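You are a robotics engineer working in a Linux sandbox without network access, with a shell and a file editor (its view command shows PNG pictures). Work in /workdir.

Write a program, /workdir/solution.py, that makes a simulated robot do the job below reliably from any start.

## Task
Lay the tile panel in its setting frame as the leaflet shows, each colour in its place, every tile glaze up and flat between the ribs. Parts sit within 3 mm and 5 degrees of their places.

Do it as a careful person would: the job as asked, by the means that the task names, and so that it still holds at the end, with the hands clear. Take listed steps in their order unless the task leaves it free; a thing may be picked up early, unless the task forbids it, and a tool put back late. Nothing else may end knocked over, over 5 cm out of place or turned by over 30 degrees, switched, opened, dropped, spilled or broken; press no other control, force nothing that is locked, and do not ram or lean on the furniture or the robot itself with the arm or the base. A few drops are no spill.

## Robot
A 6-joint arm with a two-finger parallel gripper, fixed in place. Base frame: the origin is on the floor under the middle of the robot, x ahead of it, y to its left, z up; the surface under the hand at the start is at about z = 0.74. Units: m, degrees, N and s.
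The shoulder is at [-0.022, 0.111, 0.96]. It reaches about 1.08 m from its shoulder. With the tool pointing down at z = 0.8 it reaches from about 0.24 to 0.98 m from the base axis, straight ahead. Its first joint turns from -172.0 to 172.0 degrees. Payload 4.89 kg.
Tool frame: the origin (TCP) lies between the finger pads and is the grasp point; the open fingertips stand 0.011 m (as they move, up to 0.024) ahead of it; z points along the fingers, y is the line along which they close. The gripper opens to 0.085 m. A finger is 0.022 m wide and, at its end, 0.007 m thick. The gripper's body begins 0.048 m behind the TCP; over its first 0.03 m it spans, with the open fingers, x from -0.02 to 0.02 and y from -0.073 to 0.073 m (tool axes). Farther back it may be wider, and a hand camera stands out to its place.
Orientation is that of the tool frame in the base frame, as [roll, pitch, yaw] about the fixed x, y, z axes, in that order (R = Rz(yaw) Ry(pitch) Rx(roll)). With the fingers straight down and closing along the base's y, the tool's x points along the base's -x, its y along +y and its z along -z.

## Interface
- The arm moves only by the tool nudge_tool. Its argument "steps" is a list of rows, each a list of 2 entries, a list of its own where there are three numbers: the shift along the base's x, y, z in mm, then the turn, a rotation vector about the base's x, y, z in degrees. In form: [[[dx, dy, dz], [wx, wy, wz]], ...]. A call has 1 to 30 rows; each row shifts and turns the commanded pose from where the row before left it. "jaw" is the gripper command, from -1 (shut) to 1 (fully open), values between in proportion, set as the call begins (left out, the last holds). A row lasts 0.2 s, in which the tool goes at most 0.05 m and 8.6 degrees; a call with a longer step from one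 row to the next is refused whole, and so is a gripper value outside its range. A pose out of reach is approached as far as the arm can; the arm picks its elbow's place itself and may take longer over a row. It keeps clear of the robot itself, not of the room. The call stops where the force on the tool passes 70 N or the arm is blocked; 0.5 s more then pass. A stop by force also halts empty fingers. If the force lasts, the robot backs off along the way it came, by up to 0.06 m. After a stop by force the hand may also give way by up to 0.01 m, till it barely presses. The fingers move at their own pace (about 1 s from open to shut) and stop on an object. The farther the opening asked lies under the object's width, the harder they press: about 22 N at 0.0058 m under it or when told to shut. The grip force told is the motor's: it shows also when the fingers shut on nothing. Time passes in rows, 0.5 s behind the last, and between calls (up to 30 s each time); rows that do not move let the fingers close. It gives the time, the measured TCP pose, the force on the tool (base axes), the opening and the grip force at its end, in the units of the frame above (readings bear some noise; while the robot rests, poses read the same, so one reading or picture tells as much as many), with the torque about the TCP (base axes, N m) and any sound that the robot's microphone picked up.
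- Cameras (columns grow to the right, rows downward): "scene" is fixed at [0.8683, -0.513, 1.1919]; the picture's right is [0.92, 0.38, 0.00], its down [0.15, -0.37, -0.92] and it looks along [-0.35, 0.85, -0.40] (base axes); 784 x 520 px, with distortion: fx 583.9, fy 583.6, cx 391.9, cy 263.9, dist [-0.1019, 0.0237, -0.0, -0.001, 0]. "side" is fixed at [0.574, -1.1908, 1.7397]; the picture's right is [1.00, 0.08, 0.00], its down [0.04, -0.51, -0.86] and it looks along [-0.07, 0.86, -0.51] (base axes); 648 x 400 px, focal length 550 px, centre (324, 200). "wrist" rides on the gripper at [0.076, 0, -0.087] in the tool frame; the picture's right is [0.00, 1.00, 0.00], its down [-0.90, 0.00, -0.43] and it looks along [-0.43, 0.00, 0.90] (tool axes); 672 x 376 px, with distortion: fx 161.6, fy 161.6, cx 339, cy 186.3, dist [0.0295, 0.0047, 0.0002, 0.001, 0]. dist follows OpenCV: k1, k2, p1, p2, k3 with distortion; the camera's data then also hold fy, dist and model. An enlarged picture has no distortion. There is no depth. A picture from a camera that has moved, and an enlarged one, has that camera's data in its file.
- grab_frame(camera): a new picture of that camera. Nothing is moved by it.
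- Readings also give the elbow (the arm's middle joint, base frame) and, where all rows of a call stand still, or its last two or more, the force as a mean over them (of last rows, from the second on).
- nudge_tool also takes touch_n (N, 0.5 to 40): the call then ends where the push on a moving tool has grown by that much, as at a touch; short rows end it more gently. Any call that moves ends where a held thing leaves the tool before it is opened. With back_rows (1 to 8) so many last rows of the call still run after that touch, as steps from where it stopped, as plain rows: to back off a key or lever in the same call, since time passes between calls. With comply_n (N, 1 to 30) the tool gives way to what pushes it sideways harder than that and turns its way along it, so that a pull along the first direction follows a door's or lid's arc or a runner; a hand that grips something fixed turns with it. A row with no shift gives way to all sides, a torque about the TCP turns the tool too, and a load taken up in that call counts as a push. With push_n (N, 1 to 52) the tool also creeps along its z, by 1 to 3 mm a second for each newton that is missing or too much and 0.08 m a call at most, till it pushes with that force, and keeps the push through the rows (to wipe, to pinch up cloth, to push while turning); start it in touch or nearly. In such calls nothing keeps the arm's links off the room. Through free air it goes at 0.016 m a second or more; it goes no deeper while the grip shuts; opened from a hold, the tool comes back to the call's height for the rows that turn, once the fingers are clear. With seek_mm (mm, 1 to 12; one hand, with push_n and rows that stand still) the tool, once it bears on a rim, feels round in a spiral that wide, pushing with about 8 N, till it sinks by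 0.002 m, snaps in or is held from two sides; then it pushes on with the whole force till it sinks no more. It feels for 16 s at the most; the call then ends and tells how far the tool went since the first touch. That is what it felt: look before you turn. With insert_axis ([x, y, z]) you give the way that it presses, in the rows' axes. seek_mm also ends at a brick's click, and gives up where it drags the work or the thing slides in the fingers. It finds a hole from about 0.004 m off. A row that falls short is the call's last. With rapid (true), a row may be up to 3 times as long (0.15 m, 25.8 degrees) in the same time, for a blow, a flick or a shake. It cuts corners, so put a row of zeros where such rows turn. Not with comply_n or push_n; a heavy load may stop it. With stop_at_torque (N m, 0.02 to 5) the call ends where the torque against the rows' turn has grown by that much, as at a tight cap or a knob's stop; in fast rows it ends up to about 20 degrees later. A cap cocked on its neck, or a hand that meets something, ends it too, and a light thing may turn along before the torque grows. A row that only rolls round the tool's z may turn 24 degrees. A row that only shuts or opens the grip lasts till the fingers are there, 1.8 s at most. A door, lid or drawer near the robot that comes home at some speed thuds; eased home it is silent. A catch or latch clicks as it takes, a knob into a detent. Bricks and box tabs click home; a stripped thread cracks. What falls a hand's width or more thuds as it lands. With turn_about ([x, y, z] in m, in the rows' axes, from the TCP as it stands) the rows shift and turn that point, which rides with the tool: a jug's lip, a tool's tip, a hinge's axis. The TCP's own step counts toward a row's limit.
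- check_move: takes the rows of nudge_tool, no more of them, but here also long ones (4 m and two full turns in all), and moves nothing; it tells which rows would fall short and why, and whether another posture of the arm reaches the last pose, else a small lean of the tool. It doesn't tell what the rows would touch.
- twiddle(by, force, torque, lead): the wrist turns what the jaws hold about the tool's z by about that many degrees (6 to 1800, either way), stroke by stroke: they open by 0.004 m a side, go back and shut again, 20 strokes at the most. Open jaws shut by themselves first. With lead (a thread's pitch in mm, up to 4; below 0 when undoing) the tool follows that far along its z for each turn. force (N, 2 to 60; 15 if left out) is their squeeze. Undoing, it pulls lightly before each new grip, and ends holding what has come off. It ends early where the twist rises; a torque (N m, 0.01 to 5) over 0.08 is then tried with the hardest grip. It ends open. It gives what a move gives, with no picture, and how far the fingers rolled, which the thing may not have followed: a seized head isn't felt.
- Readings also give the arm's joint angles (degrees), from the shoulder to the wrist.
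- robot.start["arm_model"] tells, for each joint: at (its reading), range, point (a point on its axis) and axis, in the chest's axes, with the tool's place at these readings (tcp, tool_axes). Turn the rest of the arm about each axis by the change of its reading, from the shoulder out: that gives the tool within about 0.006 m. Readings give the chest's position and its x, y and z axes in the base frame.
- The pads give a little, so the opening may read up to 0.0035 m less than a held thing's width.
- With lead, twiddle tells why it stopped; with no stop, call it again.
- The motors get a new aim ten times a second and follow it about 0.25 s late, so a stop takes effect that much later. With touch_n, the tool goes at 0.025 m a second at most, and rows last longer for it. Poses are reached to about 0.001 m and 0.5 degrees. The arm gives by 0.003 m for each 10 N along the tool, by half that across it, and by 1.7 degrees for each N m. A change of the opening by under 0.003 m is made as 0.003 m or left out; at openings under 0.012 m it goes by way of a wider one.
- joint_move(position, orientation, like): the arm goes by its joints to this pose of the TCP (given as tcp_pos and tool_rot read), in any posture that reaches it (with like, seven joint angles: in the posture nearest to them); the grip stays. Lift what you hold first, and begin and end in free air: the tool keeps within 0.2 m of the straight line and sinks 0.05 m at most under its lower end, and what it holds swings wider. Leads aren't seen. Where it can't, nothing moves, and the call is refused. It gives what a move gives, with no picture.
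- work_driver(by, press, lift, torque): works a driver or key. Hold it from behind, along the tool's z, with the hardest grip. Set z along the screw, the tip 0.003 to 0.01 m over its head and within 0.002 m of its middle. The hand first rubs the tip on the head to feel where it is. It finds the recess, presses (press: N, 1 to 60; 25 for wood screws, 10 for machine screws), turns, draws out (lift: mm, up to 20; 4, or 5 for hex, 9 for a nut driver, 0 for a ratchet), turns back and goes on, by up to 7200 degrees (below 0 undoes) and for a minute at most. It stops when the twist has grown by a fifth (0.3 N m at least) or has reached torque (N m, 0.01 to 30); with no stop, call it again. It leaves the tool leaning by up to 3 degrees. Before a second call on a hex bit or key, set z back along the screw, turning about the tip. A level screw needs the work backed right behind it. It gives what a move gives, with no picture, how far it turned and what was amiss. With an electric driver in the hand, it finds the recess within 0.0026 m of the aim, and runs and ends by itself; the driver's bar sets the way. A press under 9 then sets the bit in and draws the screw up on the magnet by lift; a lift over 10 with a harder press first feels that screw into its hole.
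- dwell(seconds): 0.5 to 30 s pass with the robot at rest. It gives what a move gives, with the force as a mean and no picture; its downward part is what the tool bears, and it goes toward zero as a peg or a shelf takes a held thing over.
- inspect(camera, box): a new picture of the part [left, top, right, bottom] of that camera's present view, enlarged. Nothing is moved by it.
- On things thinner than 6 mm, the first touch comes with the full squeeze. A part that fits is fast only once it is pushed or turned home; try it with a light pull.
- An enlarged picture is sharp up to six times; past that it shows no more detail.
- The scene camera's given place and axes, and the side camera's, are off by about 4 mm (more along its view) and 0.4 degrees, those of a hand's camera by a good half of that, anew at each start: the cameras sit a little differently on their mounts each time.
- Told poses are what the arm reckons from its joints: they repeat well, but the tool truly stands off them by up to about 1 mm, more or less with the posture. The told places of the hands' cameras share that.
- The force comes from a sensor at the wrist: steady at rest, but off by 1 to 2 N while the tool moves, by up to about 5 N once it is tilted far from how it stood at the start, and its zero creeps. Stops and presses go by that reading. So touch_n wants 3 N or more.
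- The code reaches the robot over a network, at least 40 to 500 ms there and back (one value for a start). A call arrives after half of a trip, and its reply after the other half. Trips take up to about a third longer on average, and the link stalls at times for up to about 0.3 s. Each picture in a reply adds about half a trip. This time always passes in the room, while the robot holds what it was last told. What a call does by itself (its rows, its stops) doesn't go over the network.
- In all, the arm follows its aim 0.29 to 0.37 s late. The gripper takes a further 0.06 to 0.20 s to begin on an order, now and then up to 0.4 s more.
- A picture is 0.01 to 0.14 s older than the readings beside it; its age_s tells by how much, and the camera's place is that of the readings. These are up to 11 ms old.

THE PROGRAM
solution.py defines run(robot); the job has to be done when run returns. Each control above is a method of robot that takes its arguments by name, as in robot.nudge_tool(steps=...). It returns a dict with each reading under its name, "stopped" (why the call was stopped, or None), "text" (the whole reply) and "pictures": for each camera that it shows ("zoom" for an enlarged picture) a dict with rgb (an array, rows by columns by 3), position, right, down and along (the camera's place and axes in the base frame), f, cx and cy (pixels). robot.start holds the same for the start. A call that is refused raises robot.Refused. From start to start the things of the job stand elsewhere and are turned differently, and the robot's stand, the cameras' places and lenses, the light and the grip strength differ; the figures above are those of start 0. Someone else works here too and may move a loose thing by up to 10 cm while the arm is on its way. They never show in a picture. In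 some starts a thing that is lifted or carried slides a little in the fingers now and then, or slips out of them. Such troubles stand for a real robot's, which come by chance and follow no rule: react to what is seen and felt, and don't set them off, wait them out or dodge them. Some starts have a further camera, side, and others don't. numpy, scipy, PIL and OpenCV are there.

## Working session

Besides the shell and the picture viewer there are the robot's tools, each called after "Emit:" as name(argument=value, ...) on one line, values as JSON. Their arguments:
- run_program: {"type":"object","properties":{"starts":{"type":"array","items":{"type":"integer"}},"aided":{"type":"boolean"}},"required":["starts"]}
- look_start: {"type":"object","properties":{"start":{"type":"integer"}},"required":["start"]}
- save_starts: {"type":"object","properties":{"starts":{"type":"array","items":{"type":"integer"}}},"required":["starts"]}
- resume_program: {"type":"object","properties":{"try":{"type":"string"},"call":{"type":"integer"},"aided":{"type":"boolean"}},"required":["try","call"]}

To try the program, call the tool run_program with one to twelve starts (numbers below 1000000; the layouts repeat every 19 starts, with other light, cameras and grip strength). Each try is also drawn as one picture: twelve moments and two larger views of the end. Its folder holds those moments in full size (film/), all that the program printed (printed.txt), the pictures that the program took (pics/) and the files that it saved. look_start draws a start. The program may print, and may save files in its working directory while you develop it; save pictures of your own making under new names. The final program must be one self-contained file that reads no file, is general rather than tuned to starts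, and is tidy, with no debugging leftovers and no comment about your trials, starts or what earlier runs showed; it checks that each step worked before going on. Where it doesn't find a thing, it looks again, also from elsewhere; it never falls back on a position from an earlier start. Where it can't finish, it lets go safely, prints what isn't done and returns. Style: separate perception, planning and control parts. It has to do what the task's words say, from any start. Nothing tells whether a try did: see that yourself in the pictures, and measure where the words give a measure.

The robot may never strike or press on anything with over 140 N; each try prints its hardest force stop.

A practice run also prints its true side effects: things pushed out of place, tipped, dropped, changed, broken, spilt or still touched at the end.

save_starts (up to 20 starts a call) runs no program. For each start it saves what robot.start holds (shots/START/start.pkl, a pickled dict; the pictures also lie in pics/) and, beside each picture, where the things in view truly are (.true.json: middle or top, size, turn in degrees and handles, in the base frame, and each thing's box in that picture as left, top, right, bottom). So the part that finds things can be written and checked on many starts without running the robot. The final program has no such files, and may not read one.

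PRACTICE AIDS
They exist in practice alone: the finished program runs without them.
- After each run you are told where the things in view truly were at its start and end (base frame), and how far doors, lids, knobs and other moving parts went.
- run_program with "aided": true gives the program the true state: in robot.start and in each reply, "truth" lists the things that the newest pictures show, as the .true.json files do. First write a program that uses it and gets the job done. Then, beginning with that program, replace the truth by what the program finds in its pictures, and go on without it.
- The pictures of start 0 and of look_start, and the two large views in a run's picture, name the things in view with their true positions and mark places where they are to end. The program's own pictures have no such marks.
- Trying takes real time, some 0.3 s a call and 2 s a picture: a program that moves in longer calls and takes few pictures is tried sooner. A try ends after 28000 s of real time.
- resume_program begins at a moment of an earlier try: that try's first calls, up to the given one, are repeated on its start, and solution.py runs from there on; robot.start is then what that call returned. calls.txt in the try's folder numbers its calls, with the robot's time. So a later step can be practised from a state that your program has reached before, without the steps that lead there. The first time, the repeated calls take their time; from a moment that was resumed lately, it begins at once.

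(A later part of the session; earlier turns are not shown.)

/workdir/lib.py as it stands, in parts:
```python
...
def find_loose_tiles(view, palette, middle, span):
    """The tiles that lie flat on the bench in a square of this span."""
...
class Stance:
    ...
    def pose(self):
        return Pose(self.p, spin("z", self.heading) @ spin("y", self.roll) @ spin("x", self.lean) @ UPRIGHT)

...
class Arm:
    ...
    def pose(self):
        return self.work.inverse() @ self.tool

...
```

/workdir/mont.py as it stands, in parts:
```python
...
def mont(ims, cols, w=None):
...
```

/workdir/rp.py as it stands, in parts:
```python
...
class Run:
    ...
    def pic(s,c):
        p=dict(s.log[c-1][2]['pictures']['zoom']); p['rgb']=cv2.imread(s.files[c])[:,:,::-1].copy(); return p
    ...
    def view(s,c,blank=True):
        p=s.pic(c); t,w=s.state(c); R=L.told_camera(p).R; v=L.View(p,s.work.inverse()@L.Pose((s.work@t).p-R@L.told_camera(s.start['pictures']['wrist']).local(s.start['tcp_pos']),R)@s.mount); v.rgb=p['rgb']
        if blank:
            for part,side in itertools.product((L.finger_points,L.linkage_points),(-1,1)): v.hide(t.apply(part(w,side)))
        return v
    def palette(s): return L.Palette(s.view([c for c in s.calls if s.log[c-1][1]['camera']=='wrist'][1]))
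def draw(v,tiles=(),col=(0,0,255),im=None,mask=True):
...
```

```bash
cd /workdir && cut -c1-190 runs/012_start13/log.txt
```

```text
   2 locate_frame  -> P([708.8 348.2 751.2] [-45.47   0.     0.  ]) 
   2 spot_frame  -> P([708.8 348.2 751.2] [-45.47   0.     0.  ]) 
   4 locate_frame  -> P([-0.7  6.9 -2.7] [0.45 0.   0.  ]) 
  20 calibrate  -> (P([-0.1 -2.3  0.6] [ 0.07 -0.01  0.01]) P([-0.6 -3.7 -1.4] [-0.05  0.11 -0.35]) 0.0001) 
  22 scan (-0.2600) -> None 11 loose
  24 scan (-0.3800) -> None 11 loose
  26 scan (0.2600) -> None 20 loose
  28 scan (0.3800) -> None 20 loose
  28 choose  -> (<white square -147.0,63.0,10.5 y90.0> <white square -329.6,145.9,5.5 y-0.3> G[-329.6,139.1,29.1 h-0.3] w38 o48 c0.1) 
  30 look_again  -> <white square -330.1,145.0,5.5 y-0.1> 
  34 land  -> 0.0005 [-329.7,145.3,29.0 h-0.0]
  35 pinch  -> True at [-329.7,145.2,29.1 h-0.0] w38.3 f38 held <white square 0.2,0.0,23.6 y-90.0 p-0.1 r-180.0>
  38 measure_held  -> True at [-146.5,62.9,52.3 h-0.0] w38.3 f37 held <white square 0.3,-0.1,23.6 y-89.9 p-0.1 r-180.0>
  40 land  -> 0.0003 [-147.4,63.4,39.5 h-0.0]
  46 press  -> 0.0000 
  46 choose  -> (<grey long -147.0,0.0,10.5 y90.0> <grey long -291.9,-54.5,5.5 y90.1> G[-291.9,-54.5,29.1 h0.1] w38 o48 c0.0) 
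  49 look_again  -> <grey long -292.1,-55.0,5.5 y90.0> 
  51 land  -> 0.0004 [-292.0,-54.6,29.5 h-0.0]
  52 pinch  -> True at [-291.8,-54.8,29.5 h-0.1] w38.3 f37 held <grey long 0.3,0.0,24.0 y179.8 p-0.3 r-179.9>
  55 measure_held  -> True at [-146.4,0.9,52.7 h-0.1] w38.3 f37 held <grey long -0.1,-0.1,23.9 y179.9 p-0.3 r-179.9>
  61 land  -> 0.0004 [-146.7,-0.4,39.6 h-0.0]
  67 press  -> -0.0003 
  67 choose  -> (<grey long -105.0,42.0,10.5 y90.0> <grey long -291.6,55.6,5.5 y89.7> G[-291.6,55.6,29.1 h-0.3] w38 o48 c0.0) 
  70 look_again  -> <grey long -291.9,54.8,5.5 y90.0> 
  72 land  -> 0.0006 [-291.5,55.3,29.5 h-0.1]
  73 pinch  -> True at [-291.6,55.4,29.8 h-0.0] w38.3 f38 held <grey long 0.6,0.0,24.3 y180.0 p-0.1 r-179.9>
  76 measure_held  -> True at [-104.5,43.6,53.1 h-0.1] w38.3 f37 held <grey long 0.4,-0.0,24.3 y179.9 p-0.1 r-179.9>
  78 land  -> 0.0004 [-105.1,41.9,40.4 h-0.0]
  83 press  -> -0.0002 
  83 choose  -> (<grey square -63.0,63.0,10.5 y90.0> <grey square -394.3,145.8,5.5 y0.7> G[-394.3,145.8,29.1 h0.7] w38 o48 c0.0) 
  86 look_again  -> <grey square -394.8,145.2,5.5 y-0.2> 
  88 land  -> 0.0006 [-394.4,144.8,29.0 h-0.2]
  89 pinch  -> True at [-394.4,144.8,29.2 h-0.3] w38.3 f37 held <grey square -0.4,0.0,23.7 y-90.2 p-0.1 r179.8>
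  92 measure_held  -> True at [-62.5,62.2,51.5 h-0.3] w38.3 f38 held <grey square -0.1,-0.2,23.7 y-90.2 p-0.1 r179.8>
  95 land  -> 0.0005 [-63.7,62.9,40.2 h0.2]
 100 press  -> -0.0002 
 100 choose  -> (<green long -126.0,-63.0,10.5 y0.0> <green long -226.3,70.4,5.5 y92.9> G[-226.3,70.4,29.1 h2.9] w38 o48 c0.0) 
 103 look_again  -> <green long -226.2,70.2,5.5 y93.1> 
 105 land  -> 0.0002 [-226.3,70.1,29.2 h3.0]
 106 pinch  -> True at [-226.2,70.0,29.5 h3.5] w38.3 f37 held <green long -0.3,0.0,24.0 y-179.7 p0.1 r-179.9>
 109 measure_held  -> True at [-125.9,-62.9,52.5 h90.3] w38.3 f37 held <green long 0.3,-0.1,24.0 y-179.6 p0.1 r-179.9>
 111 land  -> 0.0004 [-126.4,-63.1,40.6 h90.2]
 113 choose  -> (<green long -126.0,-63.0,10.5 y0.0> <green long -357.8,-54.4,5.5 y90.1> G[-357.8,-54.4,29.1 h0.1] w38 o48 c0.0) 
 116 look_again  -> <green long -358.3,-54.8,5.5 y90.0> 
 118 land  -> 0.0005 [-358.1,-54.8,28.7 h-0.1]
 119 pinch  -> True at [-358.0,-54.9,29.1 h-0.1] w38.3 f37 held <green long -0.1,0.0,23.6 y179.9 p0.0 r-179.9>
 122 measure_held  -> True at [-126.4,-62.7,52.1 h89.8] w38.3 f37 held <green long 0.3,-0.0,23.5 y180.0 p0.0 r-179.9>
 124 STOP touch at [-126.3,-62.4,44.9 h90.3] goal [-126.3,-63.1,40.2 h90.0] F[0.9, 0.1, 0.9] w38.3
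 127 measure_held  -> True at [-126.5,-64.0,51.9 h89.8] w38.3 f37 held <green long 0.3,0.0,23.4 y180.0 p0.0 r-179.9>
 129 STOP touch at [-126.4,-63.3,44.9 h89.8] goal [-126.3,-63.0,40.2 h90.0] F[0.7, -0.3, 0.7] w38.3
 132 measure_held  -> True at [-284.9,-29.3,51.3 h0.3] w38.3 f37 held <green long 0.3,-0.0,23.5 y179.9 p0.0 r-179.9>
 133 STOP touch at [-285.3,-29.9,28.9 h0.4] goal [-285.0,-29.7,24.0 h-0.0] F[1.0, 0.4, 0.4] w38.3
 135 set_aside  -> None at [-285.4,-29.9,41.0 h0.4] w44.5 f0 held None
 135 choose  -> (<green long -126.0,-63.0,10.5 y0.0> <green long -285.3,-30.3,5.5 y90.5> G[-285.3,-30.3,29.1 h0.5] w38 o48 c0.0) 
 138 look_again  -> <green long -285.3,-30.2,5.5 y90.4> 
 142 land  -> 0.0004 [-285.1,-29.8,29.4 h0.4]
 143 pinch  -> True at [-285.0,-29.9,29.6 h0.3] w38.3 f37 held <green long 0.2,0.0,24.1 y179.8>
 146 measure_held  -> True at [-126.3,-63.5,52.1 h89.8] w38.3 f37 held <green long 0.6,0.0,24.1 y179.9>
 148 STOP touch at [-126.9,-62.8,45.6 h89.7] goal [-126.6,-63.0,40.2 h89.9] F[0.7, 0.2, 0.2] w38.3
 151 measure_held  -> True at [-127.0,-62.8,52.1 h90.1] w38.3 f37 held <green long 0.5,-0.0,24.1 y179.9>
 153 STOP touch at [-126.6,-63.5,45.9 h90.1] goal [-126.5,-63.0,40.2 h89.9] F[0.2, 0.1, 0.8] w38.3
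 156 measure_held  -> True at [-284.7,-29.0,52.2 h0.4] w38.3 f37 held <green long 0.5,-0.0,24.1 y179.9>
 157 STOP touch at [-284.1,-29.4,30.0 h-0.1] goal [-285.0,-29.5,24.6 h-0.0] F[0.9, 0.2, 0.2] w38.3
 159 set_aside  -> None at [-284.2,-29.3,41.8 h-0.1] w44.5 f0 held None
 159 choose  -> (<green long -126.0,-63.0,10.5 y0.0> <green long -284.1,-29.9,5.5 y89.9> G[-284.1,-29.9,29.1 h-0.1] w38 o48 c0.0) 
 162 look_again  -> <green long -283.8,-29.7,5.5 y90.0> 
 164 land  -> 0.0002 [-283.9,-29.5,28.9 h-0.1]
 165 pinch  -> True at [-283.8,-29.6,29.3 h0.4] w38.3 f36 held <green long 0.1,0.0,23.8 y-179.6 p0.0 r-179.9>
 168 measure_held  -> True at [-125.4,-62.9,52.7 h-89.4] w38.3 f37 held <green long -0.1,-0.0,23.8 y-179.7 p0.0 r-179.9>
 170 STOP touch at [-125.6,-63.2,45.2 h-89.8] goal [-126.1,-63.0,40.2 h-89.7] F[0.0, 0.4, 0.5] w38.3
 173 measure_held  -> True at [-126.2,-62.6,51.6 h-89.4] w38.3 f37 held <green long 0.0,0.0,23.7 y-179.7 p0.0 r-179.9>
 175 STOP touch at [-126.3,-62.8,45.1 h-89.4] goal [-125.9,-63.0,40.2 h-89.7] F[0.7, 0.5, 0.2] w38.3
 177 STOP stopped in row 13: the held thing left the tool; the commanded pose is now the measured one at [-284.4,-30.4,52.6 h-0.7] goal [-285.0,-29.9,52.2 h0.0] F[0.5, 0.2, 0.4] w30.8
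 177 measure_held  -> False at [-284.4,-30.4,52.6 h-0.7] w30.8 f0 held None
 177 set_aside  -> None at [-284.4,-30.4,52.6 h-0.7] w30.8 f0 held None
 177 == search ([-0.284 -0.03   0.   ])
 180 choose  -> (<green long -126.0,-63.0,10.5 y0.0> <green long 226.4,-55.5,5.5 y90.0> G[226.4,-55.5,29.1 h0.0] w38 o48 c0.0) 
 182 look_again  -> <green long 226.0,-55.5,5.5 y90.1> 
 184 land  -> 0.0006 [226.5,-55.8,29.4 h0.3]
 185 pinch  -> True at [226.3,-55.8,29.6 h0.3] w38.3 f37 held <green long -0.3,0.0,24.1 y-179.8>
 188 measure_held  -> True at [-125.9,-63.1,52.0 h-89.7] w38.3 f37 held <green long -0.2,-0.1,24.0 y-179.6>
 190 STOP touch at [-125.8,-62.9,45.4 h-89.7] goal [-126.2,-62.9,40.2 h-89.6] F[0.9, -0.4, 0.7] w38.3
 193 measure_held  -> True at [-125.9,-63.2,52.4 h-89.7] w38.3 f37 held <green long -0.2,-0.1,23.9 y-179.7>
 195 STOP touch at [-125.9,-63.3,45.6 h-89.7] goal [-126.2,-62.9,40.2 h-89.7] F[0.4, -0.3, 0.8] w38.3
 198 measure_held  -> True at [-330.8,-44.8,52.0 h-0.1] w38.3 f37 held <green long -0.1,-0.1,24.0 y-179.9>
 199 STOP touch at [-330.8,-44.8,29.5 h-0.2] goal [-330.1,-45.2,24.5 h0.0] F[-0.4, -0.3, -0.4] w38.3
 201 set_aside  -> None at [-330.9,-44.7,41.9 h-0.2] w44.5 f0 held None
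 201 choose  -> (<green long -126.0,-63.0,10.5 y0.0> <green long -330.6,-44.7,5.5 y89.6> G[-330.6,-44.7,29.1 h-0.4] w38 o48 c0.0) 
 204 look_again  -> <green long -330.6,-44.5,5.5 y89.7> 
 206 land  -> 0.0003 [-330.5,-44.5,29.4 h-0.2]
 207 pinch  -> True at [-330.4,-44.9,29.7 h-0.2] w38.3 f37 held <green long -0.3,0.0,24.2 y-180.0 p-0.2 r179.9>
 210 measure_held  -> True at [-125.9,-63.0,53.4 h-89.6] w38.3 f37 held <green long -0.2,-0.0,24.2 y-179.8 p-0.2 r179.9>
 212 STOP touch at [-126.1,-63.1,45.6 h-89.6] goal [-126.3,-63.0,40.2 h-89.8] F[1.1, 0.2, -0.2] w38.3
 215 measure_held  -> True at [-126.4,-63.2,52.2 h-90.0] w38.3 f37 held <green long -0.2,-0.0,24.1 y-179.8 p-0.2 r179.9>
 217 STOP touch at [-126.2,-63.3,45.7 h-90.0] goal [-126.3,-63.0,40.2 h-89.8] F[1.7, 0.1, 0.9] w38.3
 220 measure_held  -> True at [-330.6,-44.8,52.9 h-0.0] w38.3 f37 held <green long -0.0,-0.1,24.1 y-180.0 p-0.2 r179.9>
 221 STOP touch at [-330.7,-44.7,29.6 h-0.1] goal [-330.0,-45.3,24.6 h0.0] F[0.7, 0.4, -0.2] w38.3
 223 set_aside  -> None at [-330.7,-44.6,41.9 h-0.0] w44.5 f0 held None
 223 choose  -> (<green long -126.0,-63.0,10.5 y0.0> <green long -330.8,-44.8,5.5 y89.8> G[-330.8,-44.8,29.1 h-0.2] w38 o48 c0.0) 
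 226 look_again  -> <green long -330.7,-44.7,5.5 y89.9> 
 228 land  -> 0.0004 [-330.8,-45.1,29.4 h-0.0]
 229 pinch  -> True at [-330.8,-44.8,29.8 h-0.1] w38.3 f37 held <green long -0.1,0.0,24.3 y180.0 p0.0 r-179.5>
 232 measure_held  -> True at [-126.8,-62.8,52.4 h-89.5] w38.3 f37 held <green long -0.1,0.0,24.3 y-179.8 p0.0 r-179.5>
 234 STOP touch at [-125.7,-62.9,45.8 h-89.5] goal [-126.0,-62.8,40.4 h-89.8] F[0.0, 0.0, 0.9] w38.3
 237 measure_held  -> True at [-125.7,-62.7,52.3 h-90.0] w38.3 f37 held <green long 0.1,-0.1,24.2 y-179.7 p0.0 r-179.5>
 239 STOP touch at [-125.8,-62.9,45.9 h-90.0] goal [-125.9,-62.7,40.4 h-89.7] F[-0.1, 0.2, -0.2] w38.3
 242 measure_held  -> True at [-330.7,-44.7,52.4 h0.3] w38.3 f37 held <green long 0.2,-0.1,24.3 y-180.0 p0.0 r-179.5>
 243 STOP touch at [-331.1,-44.5,29.7 h0.3] goal [-330.3,-44.9,24.7 h0.0] F[-0.1, 0.8, 0.5] w38.3
 245 set_aside  -> None at [-331.2,-44.9,42.0 h0.3] w44.5 f0 held None
 245 choose  -> (<green long -126.0,-63.0,10.5 y0.0> <green long -330.7,-44.7,5.5 y90.2> G[-330.7,-44.7,29.1 h0.2] w38 o48 c0.0) 
 248 look_again  -> <green long -330.8,-44.5,5.5 y90.3> 
 250 land  -> 0.0002 [-330.9,-44.7,29.1 h0.3]
 251 pinch  -> True at [-330.9,-44.7,29.4 h0.3] w38.3 f37 held <green long -0.1,-0.0,23.9 y180.0>
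 254 measure_held  -> True at [-125.5,-62.8,52.3 h89.8] w38.3 f36 held <green long 0.1,-0.0,23.9 y-180.0>
 256 STOP touch at [-126.7,-62.8,45.5 h90.2] goal [-126.1,-63.0,40.2 h90.0] F[0.4, 0.2, 0.6] w38.3
 259 measure_held  -> True at [-125.7,-63.2,51.9 h89.8] w38.3 f37 held <green long 0.4,-0.1,23.8 y-180.0>
 261 STOP touch at [-125.7,-62.7,45.4 h89.9] goal [-126.4,-63.1,40.2 h90.0] F[0.7, 0.1, 0.3] w38.3
 264 measure_held  -> True at [-330.8,-45.6,52.1 h0.5] w38.3 f36 held <green long -0.2,-0.1,24.0 y180.0>
 265 STOP touch at [-330.6,-45.4,33.9 h0.1] goal [-330.1,-44.6,24.5 h0.0] F[0.1, 0.6, 0.0] w38.3
 267 set_aside  -> None at [-330.8,-45.5,46.4 h-0.0] w44.5 f0 held None
 267 choose  -> (<green long -126.0,-63.0,10.5 y0.0> <green long -330.5,-45.2,5.5 y90.1> G[-330.5,-45.2,29.1 h0.1] w38 o48 c0.0) 
 270 look_again  -> <green long -330.5,-45.3,5.5 y90.0> 
 272 land  -> 0.0004 [-330.6,-45.0,28.7 h-0.0]
 273 pinch  -> True at [-330.6,-45.0,28.8 h-0.0] w38.3 f38 held <green long 0.3,-0.0,23.3 y180.0>
 276 measure_held  -> True at [-126.0,-63.1,51.0 h-89.8] w38.3 f37 held <green long -0.1,-0.0,23.3 y-179.9>
 278 STOP touch at [-126.6,-62.6,45.0 h-89.8] goal [-126.1,-63.0,40.2 h-89.9] F[-0.1, -0.7, 0.7] w38.3
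 281 measure_held  -> True at [-125.9,-63.4,51.5 h-89.8] w38.3 f37 held <green long -0.1,-0.1,23.2 y-179.8>
 283 STOP touch at [-125.9,-63.5,44.8 h-89.8] goal [-126.1,-62.9,40.2 h-89.8] F[0.1, 0.1, -0.2] w38.3
 285 STOP stopped in row 13: the held thing left the tool; the commanded pose is now the measured one at [-330.4,-44.6,51.4 h0.1] goal [-330.1,-45.1,51.7 h0.0] F[1.1, -1.2, 0.0] w27.5
 285 measure_held  -> False at [-330.4,-44.6,51.4 h0.1] w27.5 f0 held None
 285 set_aside  -> None at [-330.4,-44.6,51.4 h0.1] w27.5 f0 held None
 285 == search ([-0.33  -0.045  0.   ])
 288 choose  -> (<green long -126.0,-63.0,10.5 y0.0> <green long -327.5,-44.2,5.5 y89.8> G[-327.5,-44.2,29.1 h-0.2] w38 o48 c0.0) 
 290 look_again  -> <green long -327.9,-44.9,5.5 y89.7> 
 292 land  -> 0.0003 [-327.9,-44.6,29.1 h-0.0]
 293 pinch  -> True at [-327.9,-44.9,29.2 h-0.5] w38.3 f38 held <green long 0.1,0.0,23.7 y179.7 p-0.1 r-179.7>
 296 measure_held  -> True at [-126.0,-61.9,52.5 h-90.2] w38.3 f36 held <green long 0.1,-0.0,23.7 y179.9 p-0.1 r-179.7>
 298 STOP touch at [-125.9,-61.9,45.2 h-90.1] goal [-125.9,-62.8,40.4 h-90.1] F[1.0, -0.6, 0.5] w38.3
 301 measure_held  -> True at [-126.1,-63.7,52.0 h-90.1] w38.3 f37 held <green long 0.0,0.1,23.6 y179.8 p-0.1 r-179.7>
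 303 STOP touch at [-125.3,-62.8,45.4 h-90.1] goal [-126.0,-63.0,40.4 h-90.2] F[0.5, 0.1, 0.4] w38.3
 306 measure_held  -> True at [-330.0,-44.9,52.2 h-0.1] w38.3 f37 held <green long 0.2,-0.0,23.7 y179.8 p-0.1 r-179.7>
 307 STOP touch at [-330.1,-44.9,29.1 h-0.2] goal [-330.0,-45.0,24.2 h-0.0] F[-0.8, 0.1, 0.2] w38.3
 309 set_aside  -> None at [-329.9,-45.1,41.4 h-0.2] w44.5 f0 held None
 309 choose  -> (<green long -126.0,-63.0,10.5 y0.0> <green long -329.9,-45.1,5.5 y90.0> G[-329.9,-45.1,29.1 h-0.0] w38 o48 c0.0) 
 312 look_again  -> <green long -329.9,-44.8,5.5 y89.9> 
 314 land  -> 0.0005 [-330.1,-44.6,29.6 h-0.2]
 315 pinch  -> True at [-330.1,-44.9,29.6 h-0.2] w38.3 f37 held <green long 0.1,-0.0,24.1 y179.8 p-0.3 r180.0>
 318 measure_held  -> True at [-125.7,-62.8,52.4 h89.7] w38.3 f37 held <green long 0.5,-0.0,24.1 y179.9 p-0.3 r180.0>
 320 STOP touch at [-126.3,-63.2,45.8 h90.1] goal [-126.4,-63.0,40.2 h89.9] F[0.2, 0.5, 0.9] w38.3
 323 measure_held  -> True at [-126.4,-63.2,52.7 h89.6] w38.3 f37 held <green long 1.6,0.0,23.8 y179.9 p1.2 r180.0>
 325 STOP touch at [-128.1,-63.1,46.8 h89.7 r-0.1 l-1.3] goal [-128.1,-63.0,40.4 h89.9 r0.0 l-1.2] F[0.3, -0.9, 0.4] w38.3
 328 measure_held  -> True at [-330.5,-42.4,52.4 h0.6 r-0.2 l-0.9] w38.3 f37 held <green long 0.3,-0.1,24.3 y179.8 p-0.3 r180.0>
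 329 STOP touch at [-330.3,-42.0,30.4 h0.1] goal [-330.0,-42.9,25.8 h-0.0 r0.0 l-1.2] F[-0.3, 0.5, 1.1] w38.3
 331 set_aside  -> None at [-330.4,-42.5,42.7 h0.1 r0.2 l-1.1] w44.5 f0 held None
 331 choose  -> (<green long -126.0,-63.0,10.5 y0.0> <green long -330.2,-42.7,5.5 y90.2> G[-330.2,-42.7,29.1 h0.2] w38 o48 c0.0) 
 334 look_again  -> <green long -330.1,-43.3,5.5 y90.1> 
 336 land  -> 0.0005 [-330.2,-42.8,29.1 h0.1]
 337 pinch  -> True at [-330.2,-43.0,29.3 h0.1] w38.3 f37 held <green long 0.3,-0.0,23.8 y179.9>
 340 measure_held  -> True at [-125.7,-63.2,52.1 h89.9] w38.3 f37 held <green long 0.3,0.0,23.8 y180.0>
 342 STOP touch at [-125.7,-63.3,45.3 h90.3] goal [-126.4,-63.0,40.2 h90.0] F[0.2, -0.5, 0.6] w38.3
 345 measure_held  -> True at [-126.2,-62.6,52.1 h89.8] w38.3 f37 held <green long 0.1,-0.0,23.7 y-180.0>
 347 STOP touch at [-126.3,-62.1,45.2 h89.8] goal [-126.1,-63.0,40.2 h90.0] F[-0.4, 0.3, 0.8] w38.3
 350 measure_held  -> True at [-329.9,-45.1,51.9 h0.4] w38.3 f37 held <green long 0.2,-0.1,23.7 y179.9>
 351 STOP touch at [-330.4,-45.4,29.4 h0.4] goal [-330.0,-44.9,24.2 h0.0] F[-0.4, 0.0, -0.1] w38.3
 353 set_aside  -> None at [-330.6,-45.6,41.6 h0.4] w44.5 f0 held None
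 353 choose  -> (<green long -126.0,-63.0,10.5 y0.0> <green long -330.4,-45.7,5.5 y90.4> G[-330.4,-45.7,29.1 h0.4] w38 o48 c0.0) 
 356 look_again  -> <green long -330.3,-45.8,5.5 y90.4> 
 358 land  -> 0.0006 [-330.2,-46.1,29.7 h0.4]
 359 pinch  -> True at [-330.3,-46.1,29.9 h0.4] w38.3 f37 held <green long -0.4,0.0,24.4 y180.0 p0.1 r180.0>
 362 measure_held  -> True at [-125.3,-62.5,52.6 h89.9] w38.3 f37 held <green long -0.6,-0.1,24.4 y180.0 p0.1 r180.0>
 364 STOP touch at [-125.4,-62.7,45.7 h90.0] goal [-125.5,-63.1,40.2 h90.0] F[0.2, 1.5, 0.2] w38.3
 367 measure_held  -> True at [-125.6,-62.8,52.5 h90.0] w38.3 f37 held <green long -0.5,-0.0,24.3 y180.0 p0.1 r180.0>
 369 STOP touch at [-125.6,-62.5,45.7 h90.0] goal [-125.6,-63.0,40.2 h90.0] F[0.1, -0.3, 1.1] w38.3
 372 measure_held  -> True at [-329.1,-45.6,52.6 h0.2] w38.3 f37 held <green long -0.4,-0.1,24.3 y179.9 p0.1 r180.0>
 373 STOP touch at [-329.6,-46.0,29.6 h0.2] goal [-330.0,-45.4,24.8 h-0.0] F[-0.2, 0.2, 1.1] w38.3
 375 set_aside  -> None at [-329.5,-45.9,41.8 h-0.3] w44.5 f0 held None
 375 choose  -> (<green long -126.0,-63.0,10.5 y0.0> <green long -329.4,-45.6,5.5 y90.3> G[-329.4,-45.6,29.1 h0.3] w38 o48 c0.0) 
 378 look_again  -> <green long -329.3,-45.2,5.5 y90.1> 
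 380 land  -> 0.0005 [-328.9,-45.1,29.6 h0.2]
 381 pinch  -> True at [-329.1,-45.1,29.7 h0.2] w38.3 f37 held <green long 0.2,0.0,24.2 y-179.9 p0.0 r-179.9>
 384 measure_held  -> True at [-125.8,-62.7,53.0 h90.0] w38.3 f37 held <green long 0.4,-0.1,24.2 y-179.9 p0.0 r-179.9>
 386 STOP touch at [-126.5,-63.0,45.5 h89.9] goal [-126.4,-63.1,40.2 h90.1] F[0.0, 0.1, 0.5] w38.3
 389 measure_held  -> True at [-126.6,-63.3,52.4 h90.4] w38.3 f37 held <green long 0.4,-0.0,24.2 y-180.0 p0.0 r-179.9>
 391 STOP touch at [-126.9,-63.1,45.8 h89.9] goal [-126.4,-63.1,40.2 h90.0] F[0.3, -0.1, 0.4] w38.3
 394 measure_held  -> True at [-329.6,-44.7,51.9 h0.6] w38.3 f37 held <green long 0.4,-0.1,24.2 y179.9 p0.0 r-179.9>
 395 STOP touch at [-329.6,-44.2,29.6 h0.1] goal [-330.1,-44.6,24.7 h0.0] F[-0.3, -0.1, 0.4] w38.3
 397 set_aside  -> None at [-329.6,-44.5,41.8 h0.1] w44.5 f0 held None
 397 choose  -> (<green long -126.0,-63.0,10.5 y0.0> <green long -329.5,-44.6,5.5 y90.1> G[-329.5,-44.6,29.1 h0.1] w38 o48 c0.0) 
 400 look_again  -> <green long -329.4,-44.6,5.5 y90.1> 
 402 land  -> 0.0006 [-329.9,-44.3,29.3 h0.1]
 403 pinch  -> True at [-329.9,-44.4,29.5 h0.1] w38.3 f37 held <green long 0.3,-0.0,24.0 y180.0 p-0.1 r-179.9>
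 404 measure_held  -> False at [-329.8,-44.5,52.3 h0.1] w38.3 f0 held None
 404 == search ([-0.33  -0.045  0.   ])
 405 STOP stopped in row 1: the held thing left the tool; the commanded pose is now the measured one at [-329.9,-44.4,56.7 h0.1] goal [-329.8,-44.5,67.9 h0.1] F[-0.2, -0.2, -0.2] w30.4
```

View /workdir/runs/012_start13/film.png

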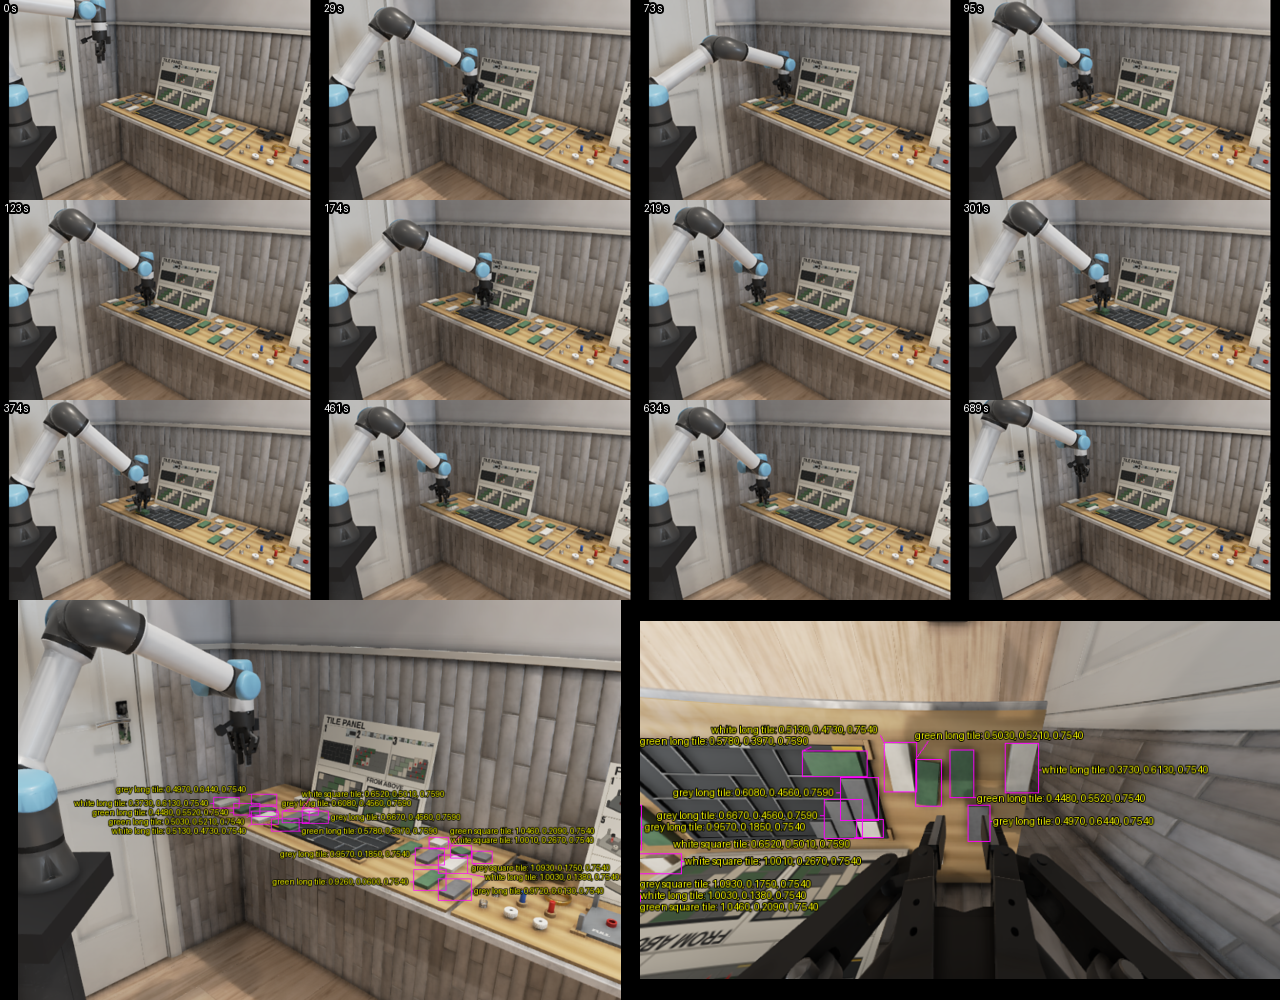

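```bash
cd /workdir && cat > t8.py <<'E'
from rp import *
r=Run(12,13); pal=r.palette(); ims=[]
known=[]
for c,x in ((22,-.26),(24,-.38),(26,.26),(28,.38)):
    v=r.view(c); f=L.find_loose_tiles(v,pal,np.array([x,.065,0]),.44); ims.append(draw(v,f))
    print(c,[(t.kind,(t.pose.p[:2]*1e3).round(),round(t.pose.yaw)) for t in f])
cv2.imwrite('v/a.png',mont(ims,2,700) if 0 else np.vstack([np.hstack([cv2.resize(i,(780,520)) for i in ims[k:k+2]]) for k in (0,2)]))
for c in list(range(175,179))+list(range(263,268))+list(range(283,287))+list(range(402,407)):
    n,k,rep=r.log[c-1]
    if n=='nudge_tool': print(c,len(k['steps']),{a:b for a,b in k.items() if a!='steps'},rep['clock'],rep['grip_width'],rep['finger_force'],rep['wrist_force'],rep['moment'],rep['stopped'] and rep['stopped'][:60], [x for x in rep if 'sound' in x])
print(r.log[176][2]['text'])
E
python3 t8.py; cat mont.py
```

```text
22 [('white long', array([-226.,  -55.]), 90), ('white long', array([-423.,  -55.]), 90), ('green long', array([-357.,  -55.]), 90), ('green long', array([-226.,   70.]), 93), ('grey long', array([-291.,  -55.]), 90), ('grey long', array([-357.,   55.]), 90), ('grey long', array([-291.,   55.]), 90), ('green long', array([-142.,  167.]), 170), ('white square', array([-264.,  145.]), 90), ('grey square', array([-394.,  145.]), 90), ('white square', array([-330.,  145.]), 0)]
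24 [('white long', array([-424.,  -55.]), 90), ('white long', array([-226.,  -55.]), 90), ('green long', array([-358.,  -54.]), 90), ('green long', array([-226.,   70.]), 93), ('grey long', array([-358.,   56.]), 90), ('grey long', array([-292.,   56.]), 90), ('grey long', array([-292.,  -54.]), 90), ('white square', array([-330.,  146.]), 0), ('white square', array([-265.,  146.]), 0), ('grey square', array([-394.,  146.]), 1)]
26 [('white long', array([359.,  55.]), 90), ('green long', array([227., -55.]), 90), ('grey long', array([424., -55.]), 90), ('green long', array([358., -55.]), 90), ('green long', array([226.,  55.]), 90), ('grey long', array([293.,  55.]), 90), ('green square', array([339., 135.]), 76), ('white square', array([265., 145.]), 0), ('grey square', array([395., 145.]), 0)]
28 [('green long', array([226., -55.]), 90), ('green long', array([359., -55.]), 90), ('white long', array([358.,  55.]), 90), ('green long', array([226.,  55.]), 90), ('grey long', array([424., -55.]), 90), ('grey long', array([292.,  55.]), 90), ('green square', array([338., 135.]), 76), ('grey square', array([396., 145.]), 0), ('white square', array([265., 145.]), 0)]
175 3 {'touch_n': 4.0} 309.7 0.0383 36.9 [0.7, 0.5, 0.2] [-0.03, 0.06, 0.0] stopped in row 3: the force on the tool changed by as much a []
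176 1 {} 310.9 0.0383 36.6 [1.0, 0.1, -0.5] [-0.02, 0.14, -0.02] None []
177 13 {} 314.5 0.0308 0.0 [0.5, 0.2, 0.4] [-0.03, 0.07, -0.01] stopped in row 13: the held thing left the tool; the command []
178 1 {} 315.6 0.0308 0.0 [0.8, 0.5, -0.3] [-0.07, 0.12, -0.02] None []
263 13 {} 456.4 0.0383 36.4 [0.6, -0.7, -1.1] [0.11, 0.07, -0.02] None []
265 10 {'touch_n': 4.0} 459.2 0.0383 36.3 [0.1, 0.6, 0.0] [-0.06, -0.03, 0.01] stopped in row 9: the force on the tool changed by as much a []
266 5 {'jaw': 0.04235294117647048} 461.3 0.0445 0.1 [0.5, 0.3, 0.0] [-0.04, 0.06, 0.01] None []
267 2 {} 462.6 0.0445 0.0 [0.3, 0.4, -0.4] [-0.06, 0.03, -0.01] None []
283 3 {'touch_n': 4.0} 486.7 0.0383 36.7 [0.1, 0.1, -0.2] [-0.01, -0.01, 0.0] stopped in row 3: the force on the tool changed by as much a []
284 1 {} 488.0 0.0383 37.4 [0.9, -0.2, -1.5] [0.03, 0.1, -0.01] None []
285 13 {} 491.4 0.0275 0.0 [1.1, -1.2, 0.0] [0.19, 0.13, -0.01] stopped in row 13: the held thing left the tool; the command []
286 1 {} 492.5 0.0304 0.1 [0.9, -0.7, -0.1] [0.09, 0.1, -0.01] None []
402 10 {'touch_n': 4.0} 682.4 0.0484 0.0 [0.1, 0.2, 0.5] [-0.01, -0.01, -0.01] None []
403 5 {'jaw': -0.2941176470588236} 684.7 0.0383 37.3 [-0.4, 0.2, 0.6] [-0.01, -0.08, -0.01] None []
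404 2 {} 686.0 0.0383 0.0 [-0.3, -0.7, -0.1] [0.11, -0.06, -0.02] None []
405 1 {} 686.8 0.0304 0.1 [-0.2, -0.2, -0.2] [0.07, -0.02, -0.02] stopped in row 1: the held thing left the tool; the commande []
406 4 {} 688.4 0.0304 0.0 [-0.7, 0.0, -0.7] [0.02, -0.1, -0.03] None []
clock: 314.5
tcp_pos: [0.4888, 0.5314, 0.8017]
tool_rot: [-179.8, -0.1, -135.7]
wrist_force: [0.5, 0.2, 0.4]
moment: [-0.03, 0.07, -0.01]
grip_width: 0.0308
finger_force: 0.0
joint angles: [39.8, 38.8, 0.0, 90.4, 129.1, 90.2, -4.5]
elbow: [0.26, 0.176, 1.291]
joints allow a turn about the tool's z of: [180.0, -170.0]
chest position: [0.0, -0.0001, 0.96]
chest axes: [[1.0, 0.0, 0.0], [0.0, 1.0, 0.0], [0.0, 0.0, 1.0]]
stopped in row 13: the held thing left the tool; the commanded pose is now the measured one
import sys, cv2, numpy as np
def mont(ims, cols, w=None):
    if w: ims=[cv2.resize(i,(w,int(i.shape[0]*w/i.shape[1])),interpolation=cv2.INTER_AREA) for i in ims]
    H=max(i.shape[0] for i in ims); W=max(i.shape[1] for i in ims)
    rows=(len(ims)+cols-1)//cols
    o=np.zeros((rows*H,cols*W,3),np.uint8)
    for k,i in enumerate(ims):
        if i.ndim==2: i=cv2.cvtColor(i,cv2.COLOR_GRAY2BGR)
        o[k//cols*H:k//cols*H+i.shape[0],k%cols*W:k%cols*W+i.shape[1]]=i
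    return o
```

View /workdir/v/a.png

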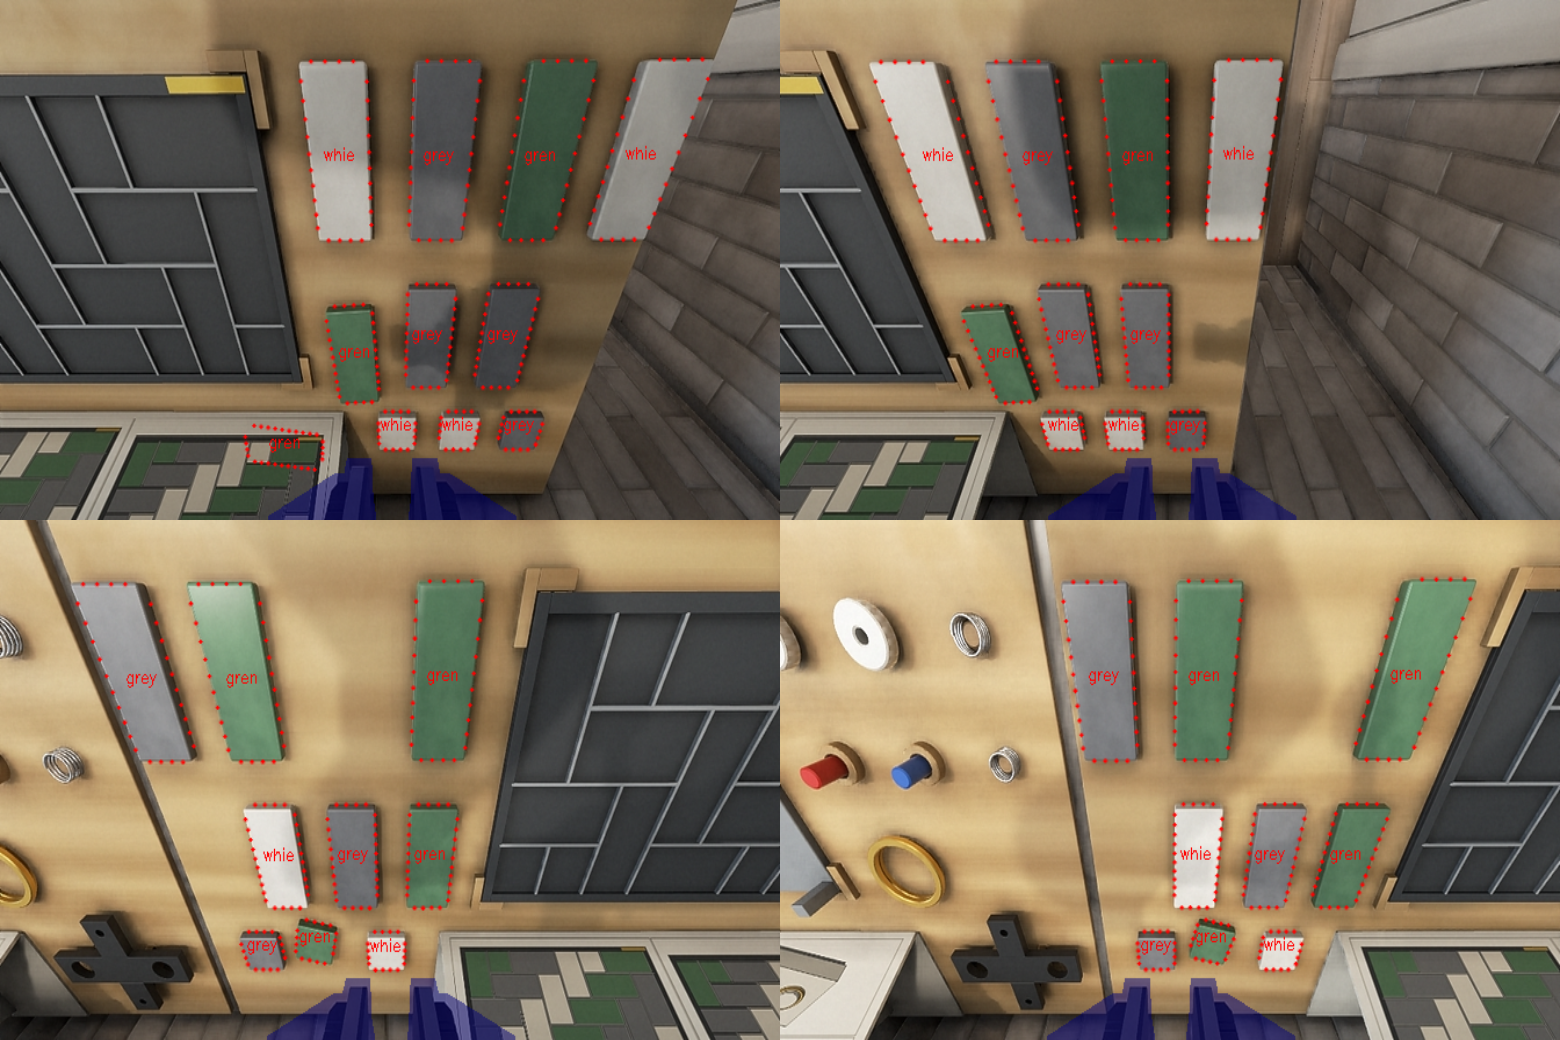

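```bash
cd /workdir && cat > t9.py <<'E'
from rp import *
r=Run(12,13)
ims=[]
for c in (259,264,318,323,328,384):
    im=r.pic(c)['rgb'][:,:,::-1].copy(); cv2.putText(im,str(c),(10,30),0,1,(0,0,255),2); ims.append(im); print(im.shape)
cv2.imwrite('v/a.png',mont(ims,3,500))
E
python3 t9.py; grep -c . runs/012_start0/log.txt; grep -E "STOP|press|search|tamp|aside" runs/012_start0/log.txt | cut -c1-100 | awk '{printf "%s; ", $0} END {print ""}' | cut -c1-1800
```

```text
(378, 672, 3)
(378, 672, 3)
(378, 672, 3)
(378, 672, 3)
(378, 672, 3)
(378, 672, 3)
162
  46 press  -> -0.0001 ;   58 STOP touch at [-147.4,-0.4,36.6 h0.1] goal [-147.0,-0.3,36.0 h0.1] F[-0.7, 0.1, 0.6] w38.4;   63 press  -> -0.0000 ;   79 press  -> -0.0001 ;   96 press  -> -0.0000 ;  113 press  -> -0.0001 ;  134 press  -> -0.0003 ;  153 press  -> -0.0002 ;  172 press  -> -0.0002 ;  188 press  -> -0.0001 ;  207 press  -> -0.0001 ;  225 press  -> -0.0000 ;  243 press  -> -0.0002 ;  264 press  -> -0.0003 ;  281 press  -> -0.0003 ;  297 press  -> 0.0000 ;  313 press  -> 0.0000 ;  332 press  -> -0.0002 ;  350 press  -> -0.0003 ;  366 press  -> -0.0001 ;  371 press  -> -0.0002 ;  376 press  -> -0.0004 ;  381 press  -> -0.0002 ;  386 press  -> -0.0002 ;  391 press  -> -0.0000 ;  396 press  -> -0.0003 ;  401 press  -> -0.0001 ;  406 press  -> -0.0002 ;  411 press  -> -0.0001 ;  416 press  -> -0.0001 ;  421 press  -> -0.0003 ;  426 press  -> -0.0001 ;  431 press  -> -0.0002 ;  436 press  -> -0.0003 ;  441 press  -> -0.0002 ;  446 press  -> -0.0000 ;  451 press  -> -0.0002 ;  456 press  -> -0.0002 ;  461 press  -> -0.0001 ; 
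```

View /workdir/v/a.png

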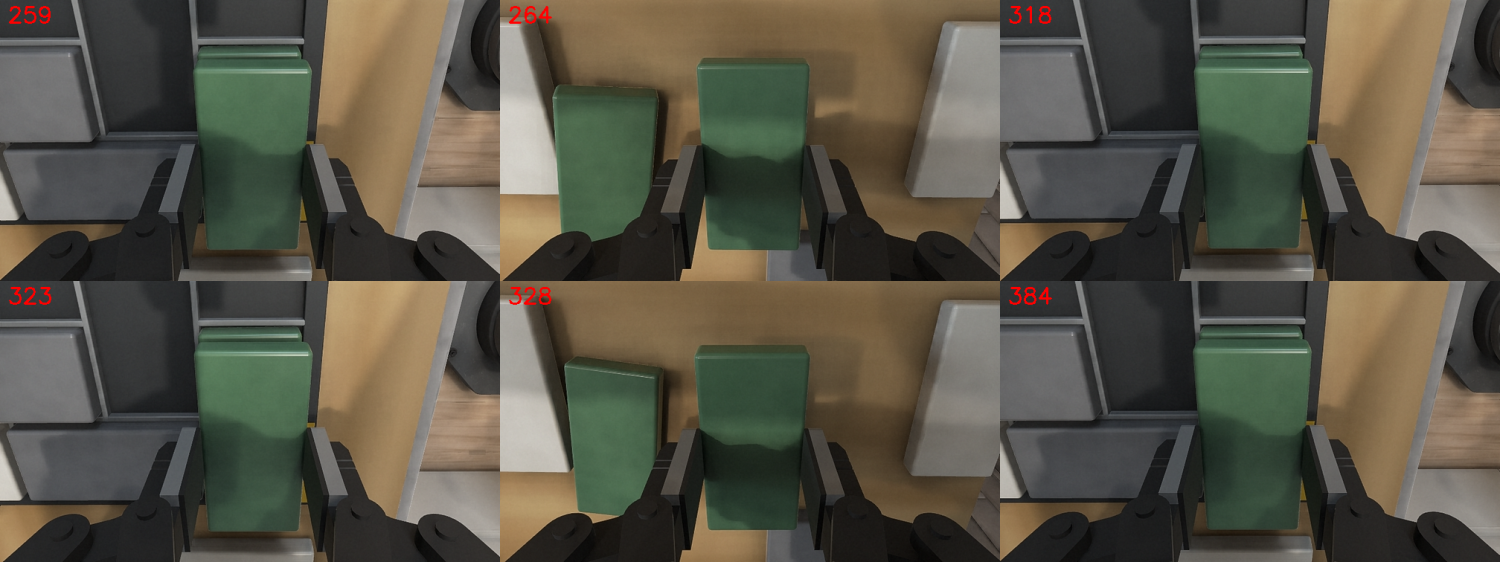

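```bash
cd /workdir && cat > sh.py <<'E'
"""sh.py run start cols width calls... -> v/a.png"""
import sys
from rp import *
r=Run(int(sys.argv[1]),sys.argv[2]); ims=[]
for c in map(int,sys.argv[5:]):
    c=min(r.calls,key=lambda k:abs(k-c))
    im=r.pic(c)['rgb'][:,:,::-1].copy(); cv2.putText(im,str(c),(10,30),0,1,(0,0,255),2); ims.append(im)
cv2.imwrite('v/a.png',mont(ims,int(sys.argv[3]),int(sys.argv[4])))
E
python3 sh.py 12 13 3 480 180 198 204 220 242 248 270 288 290
```

```text
(no output)
```

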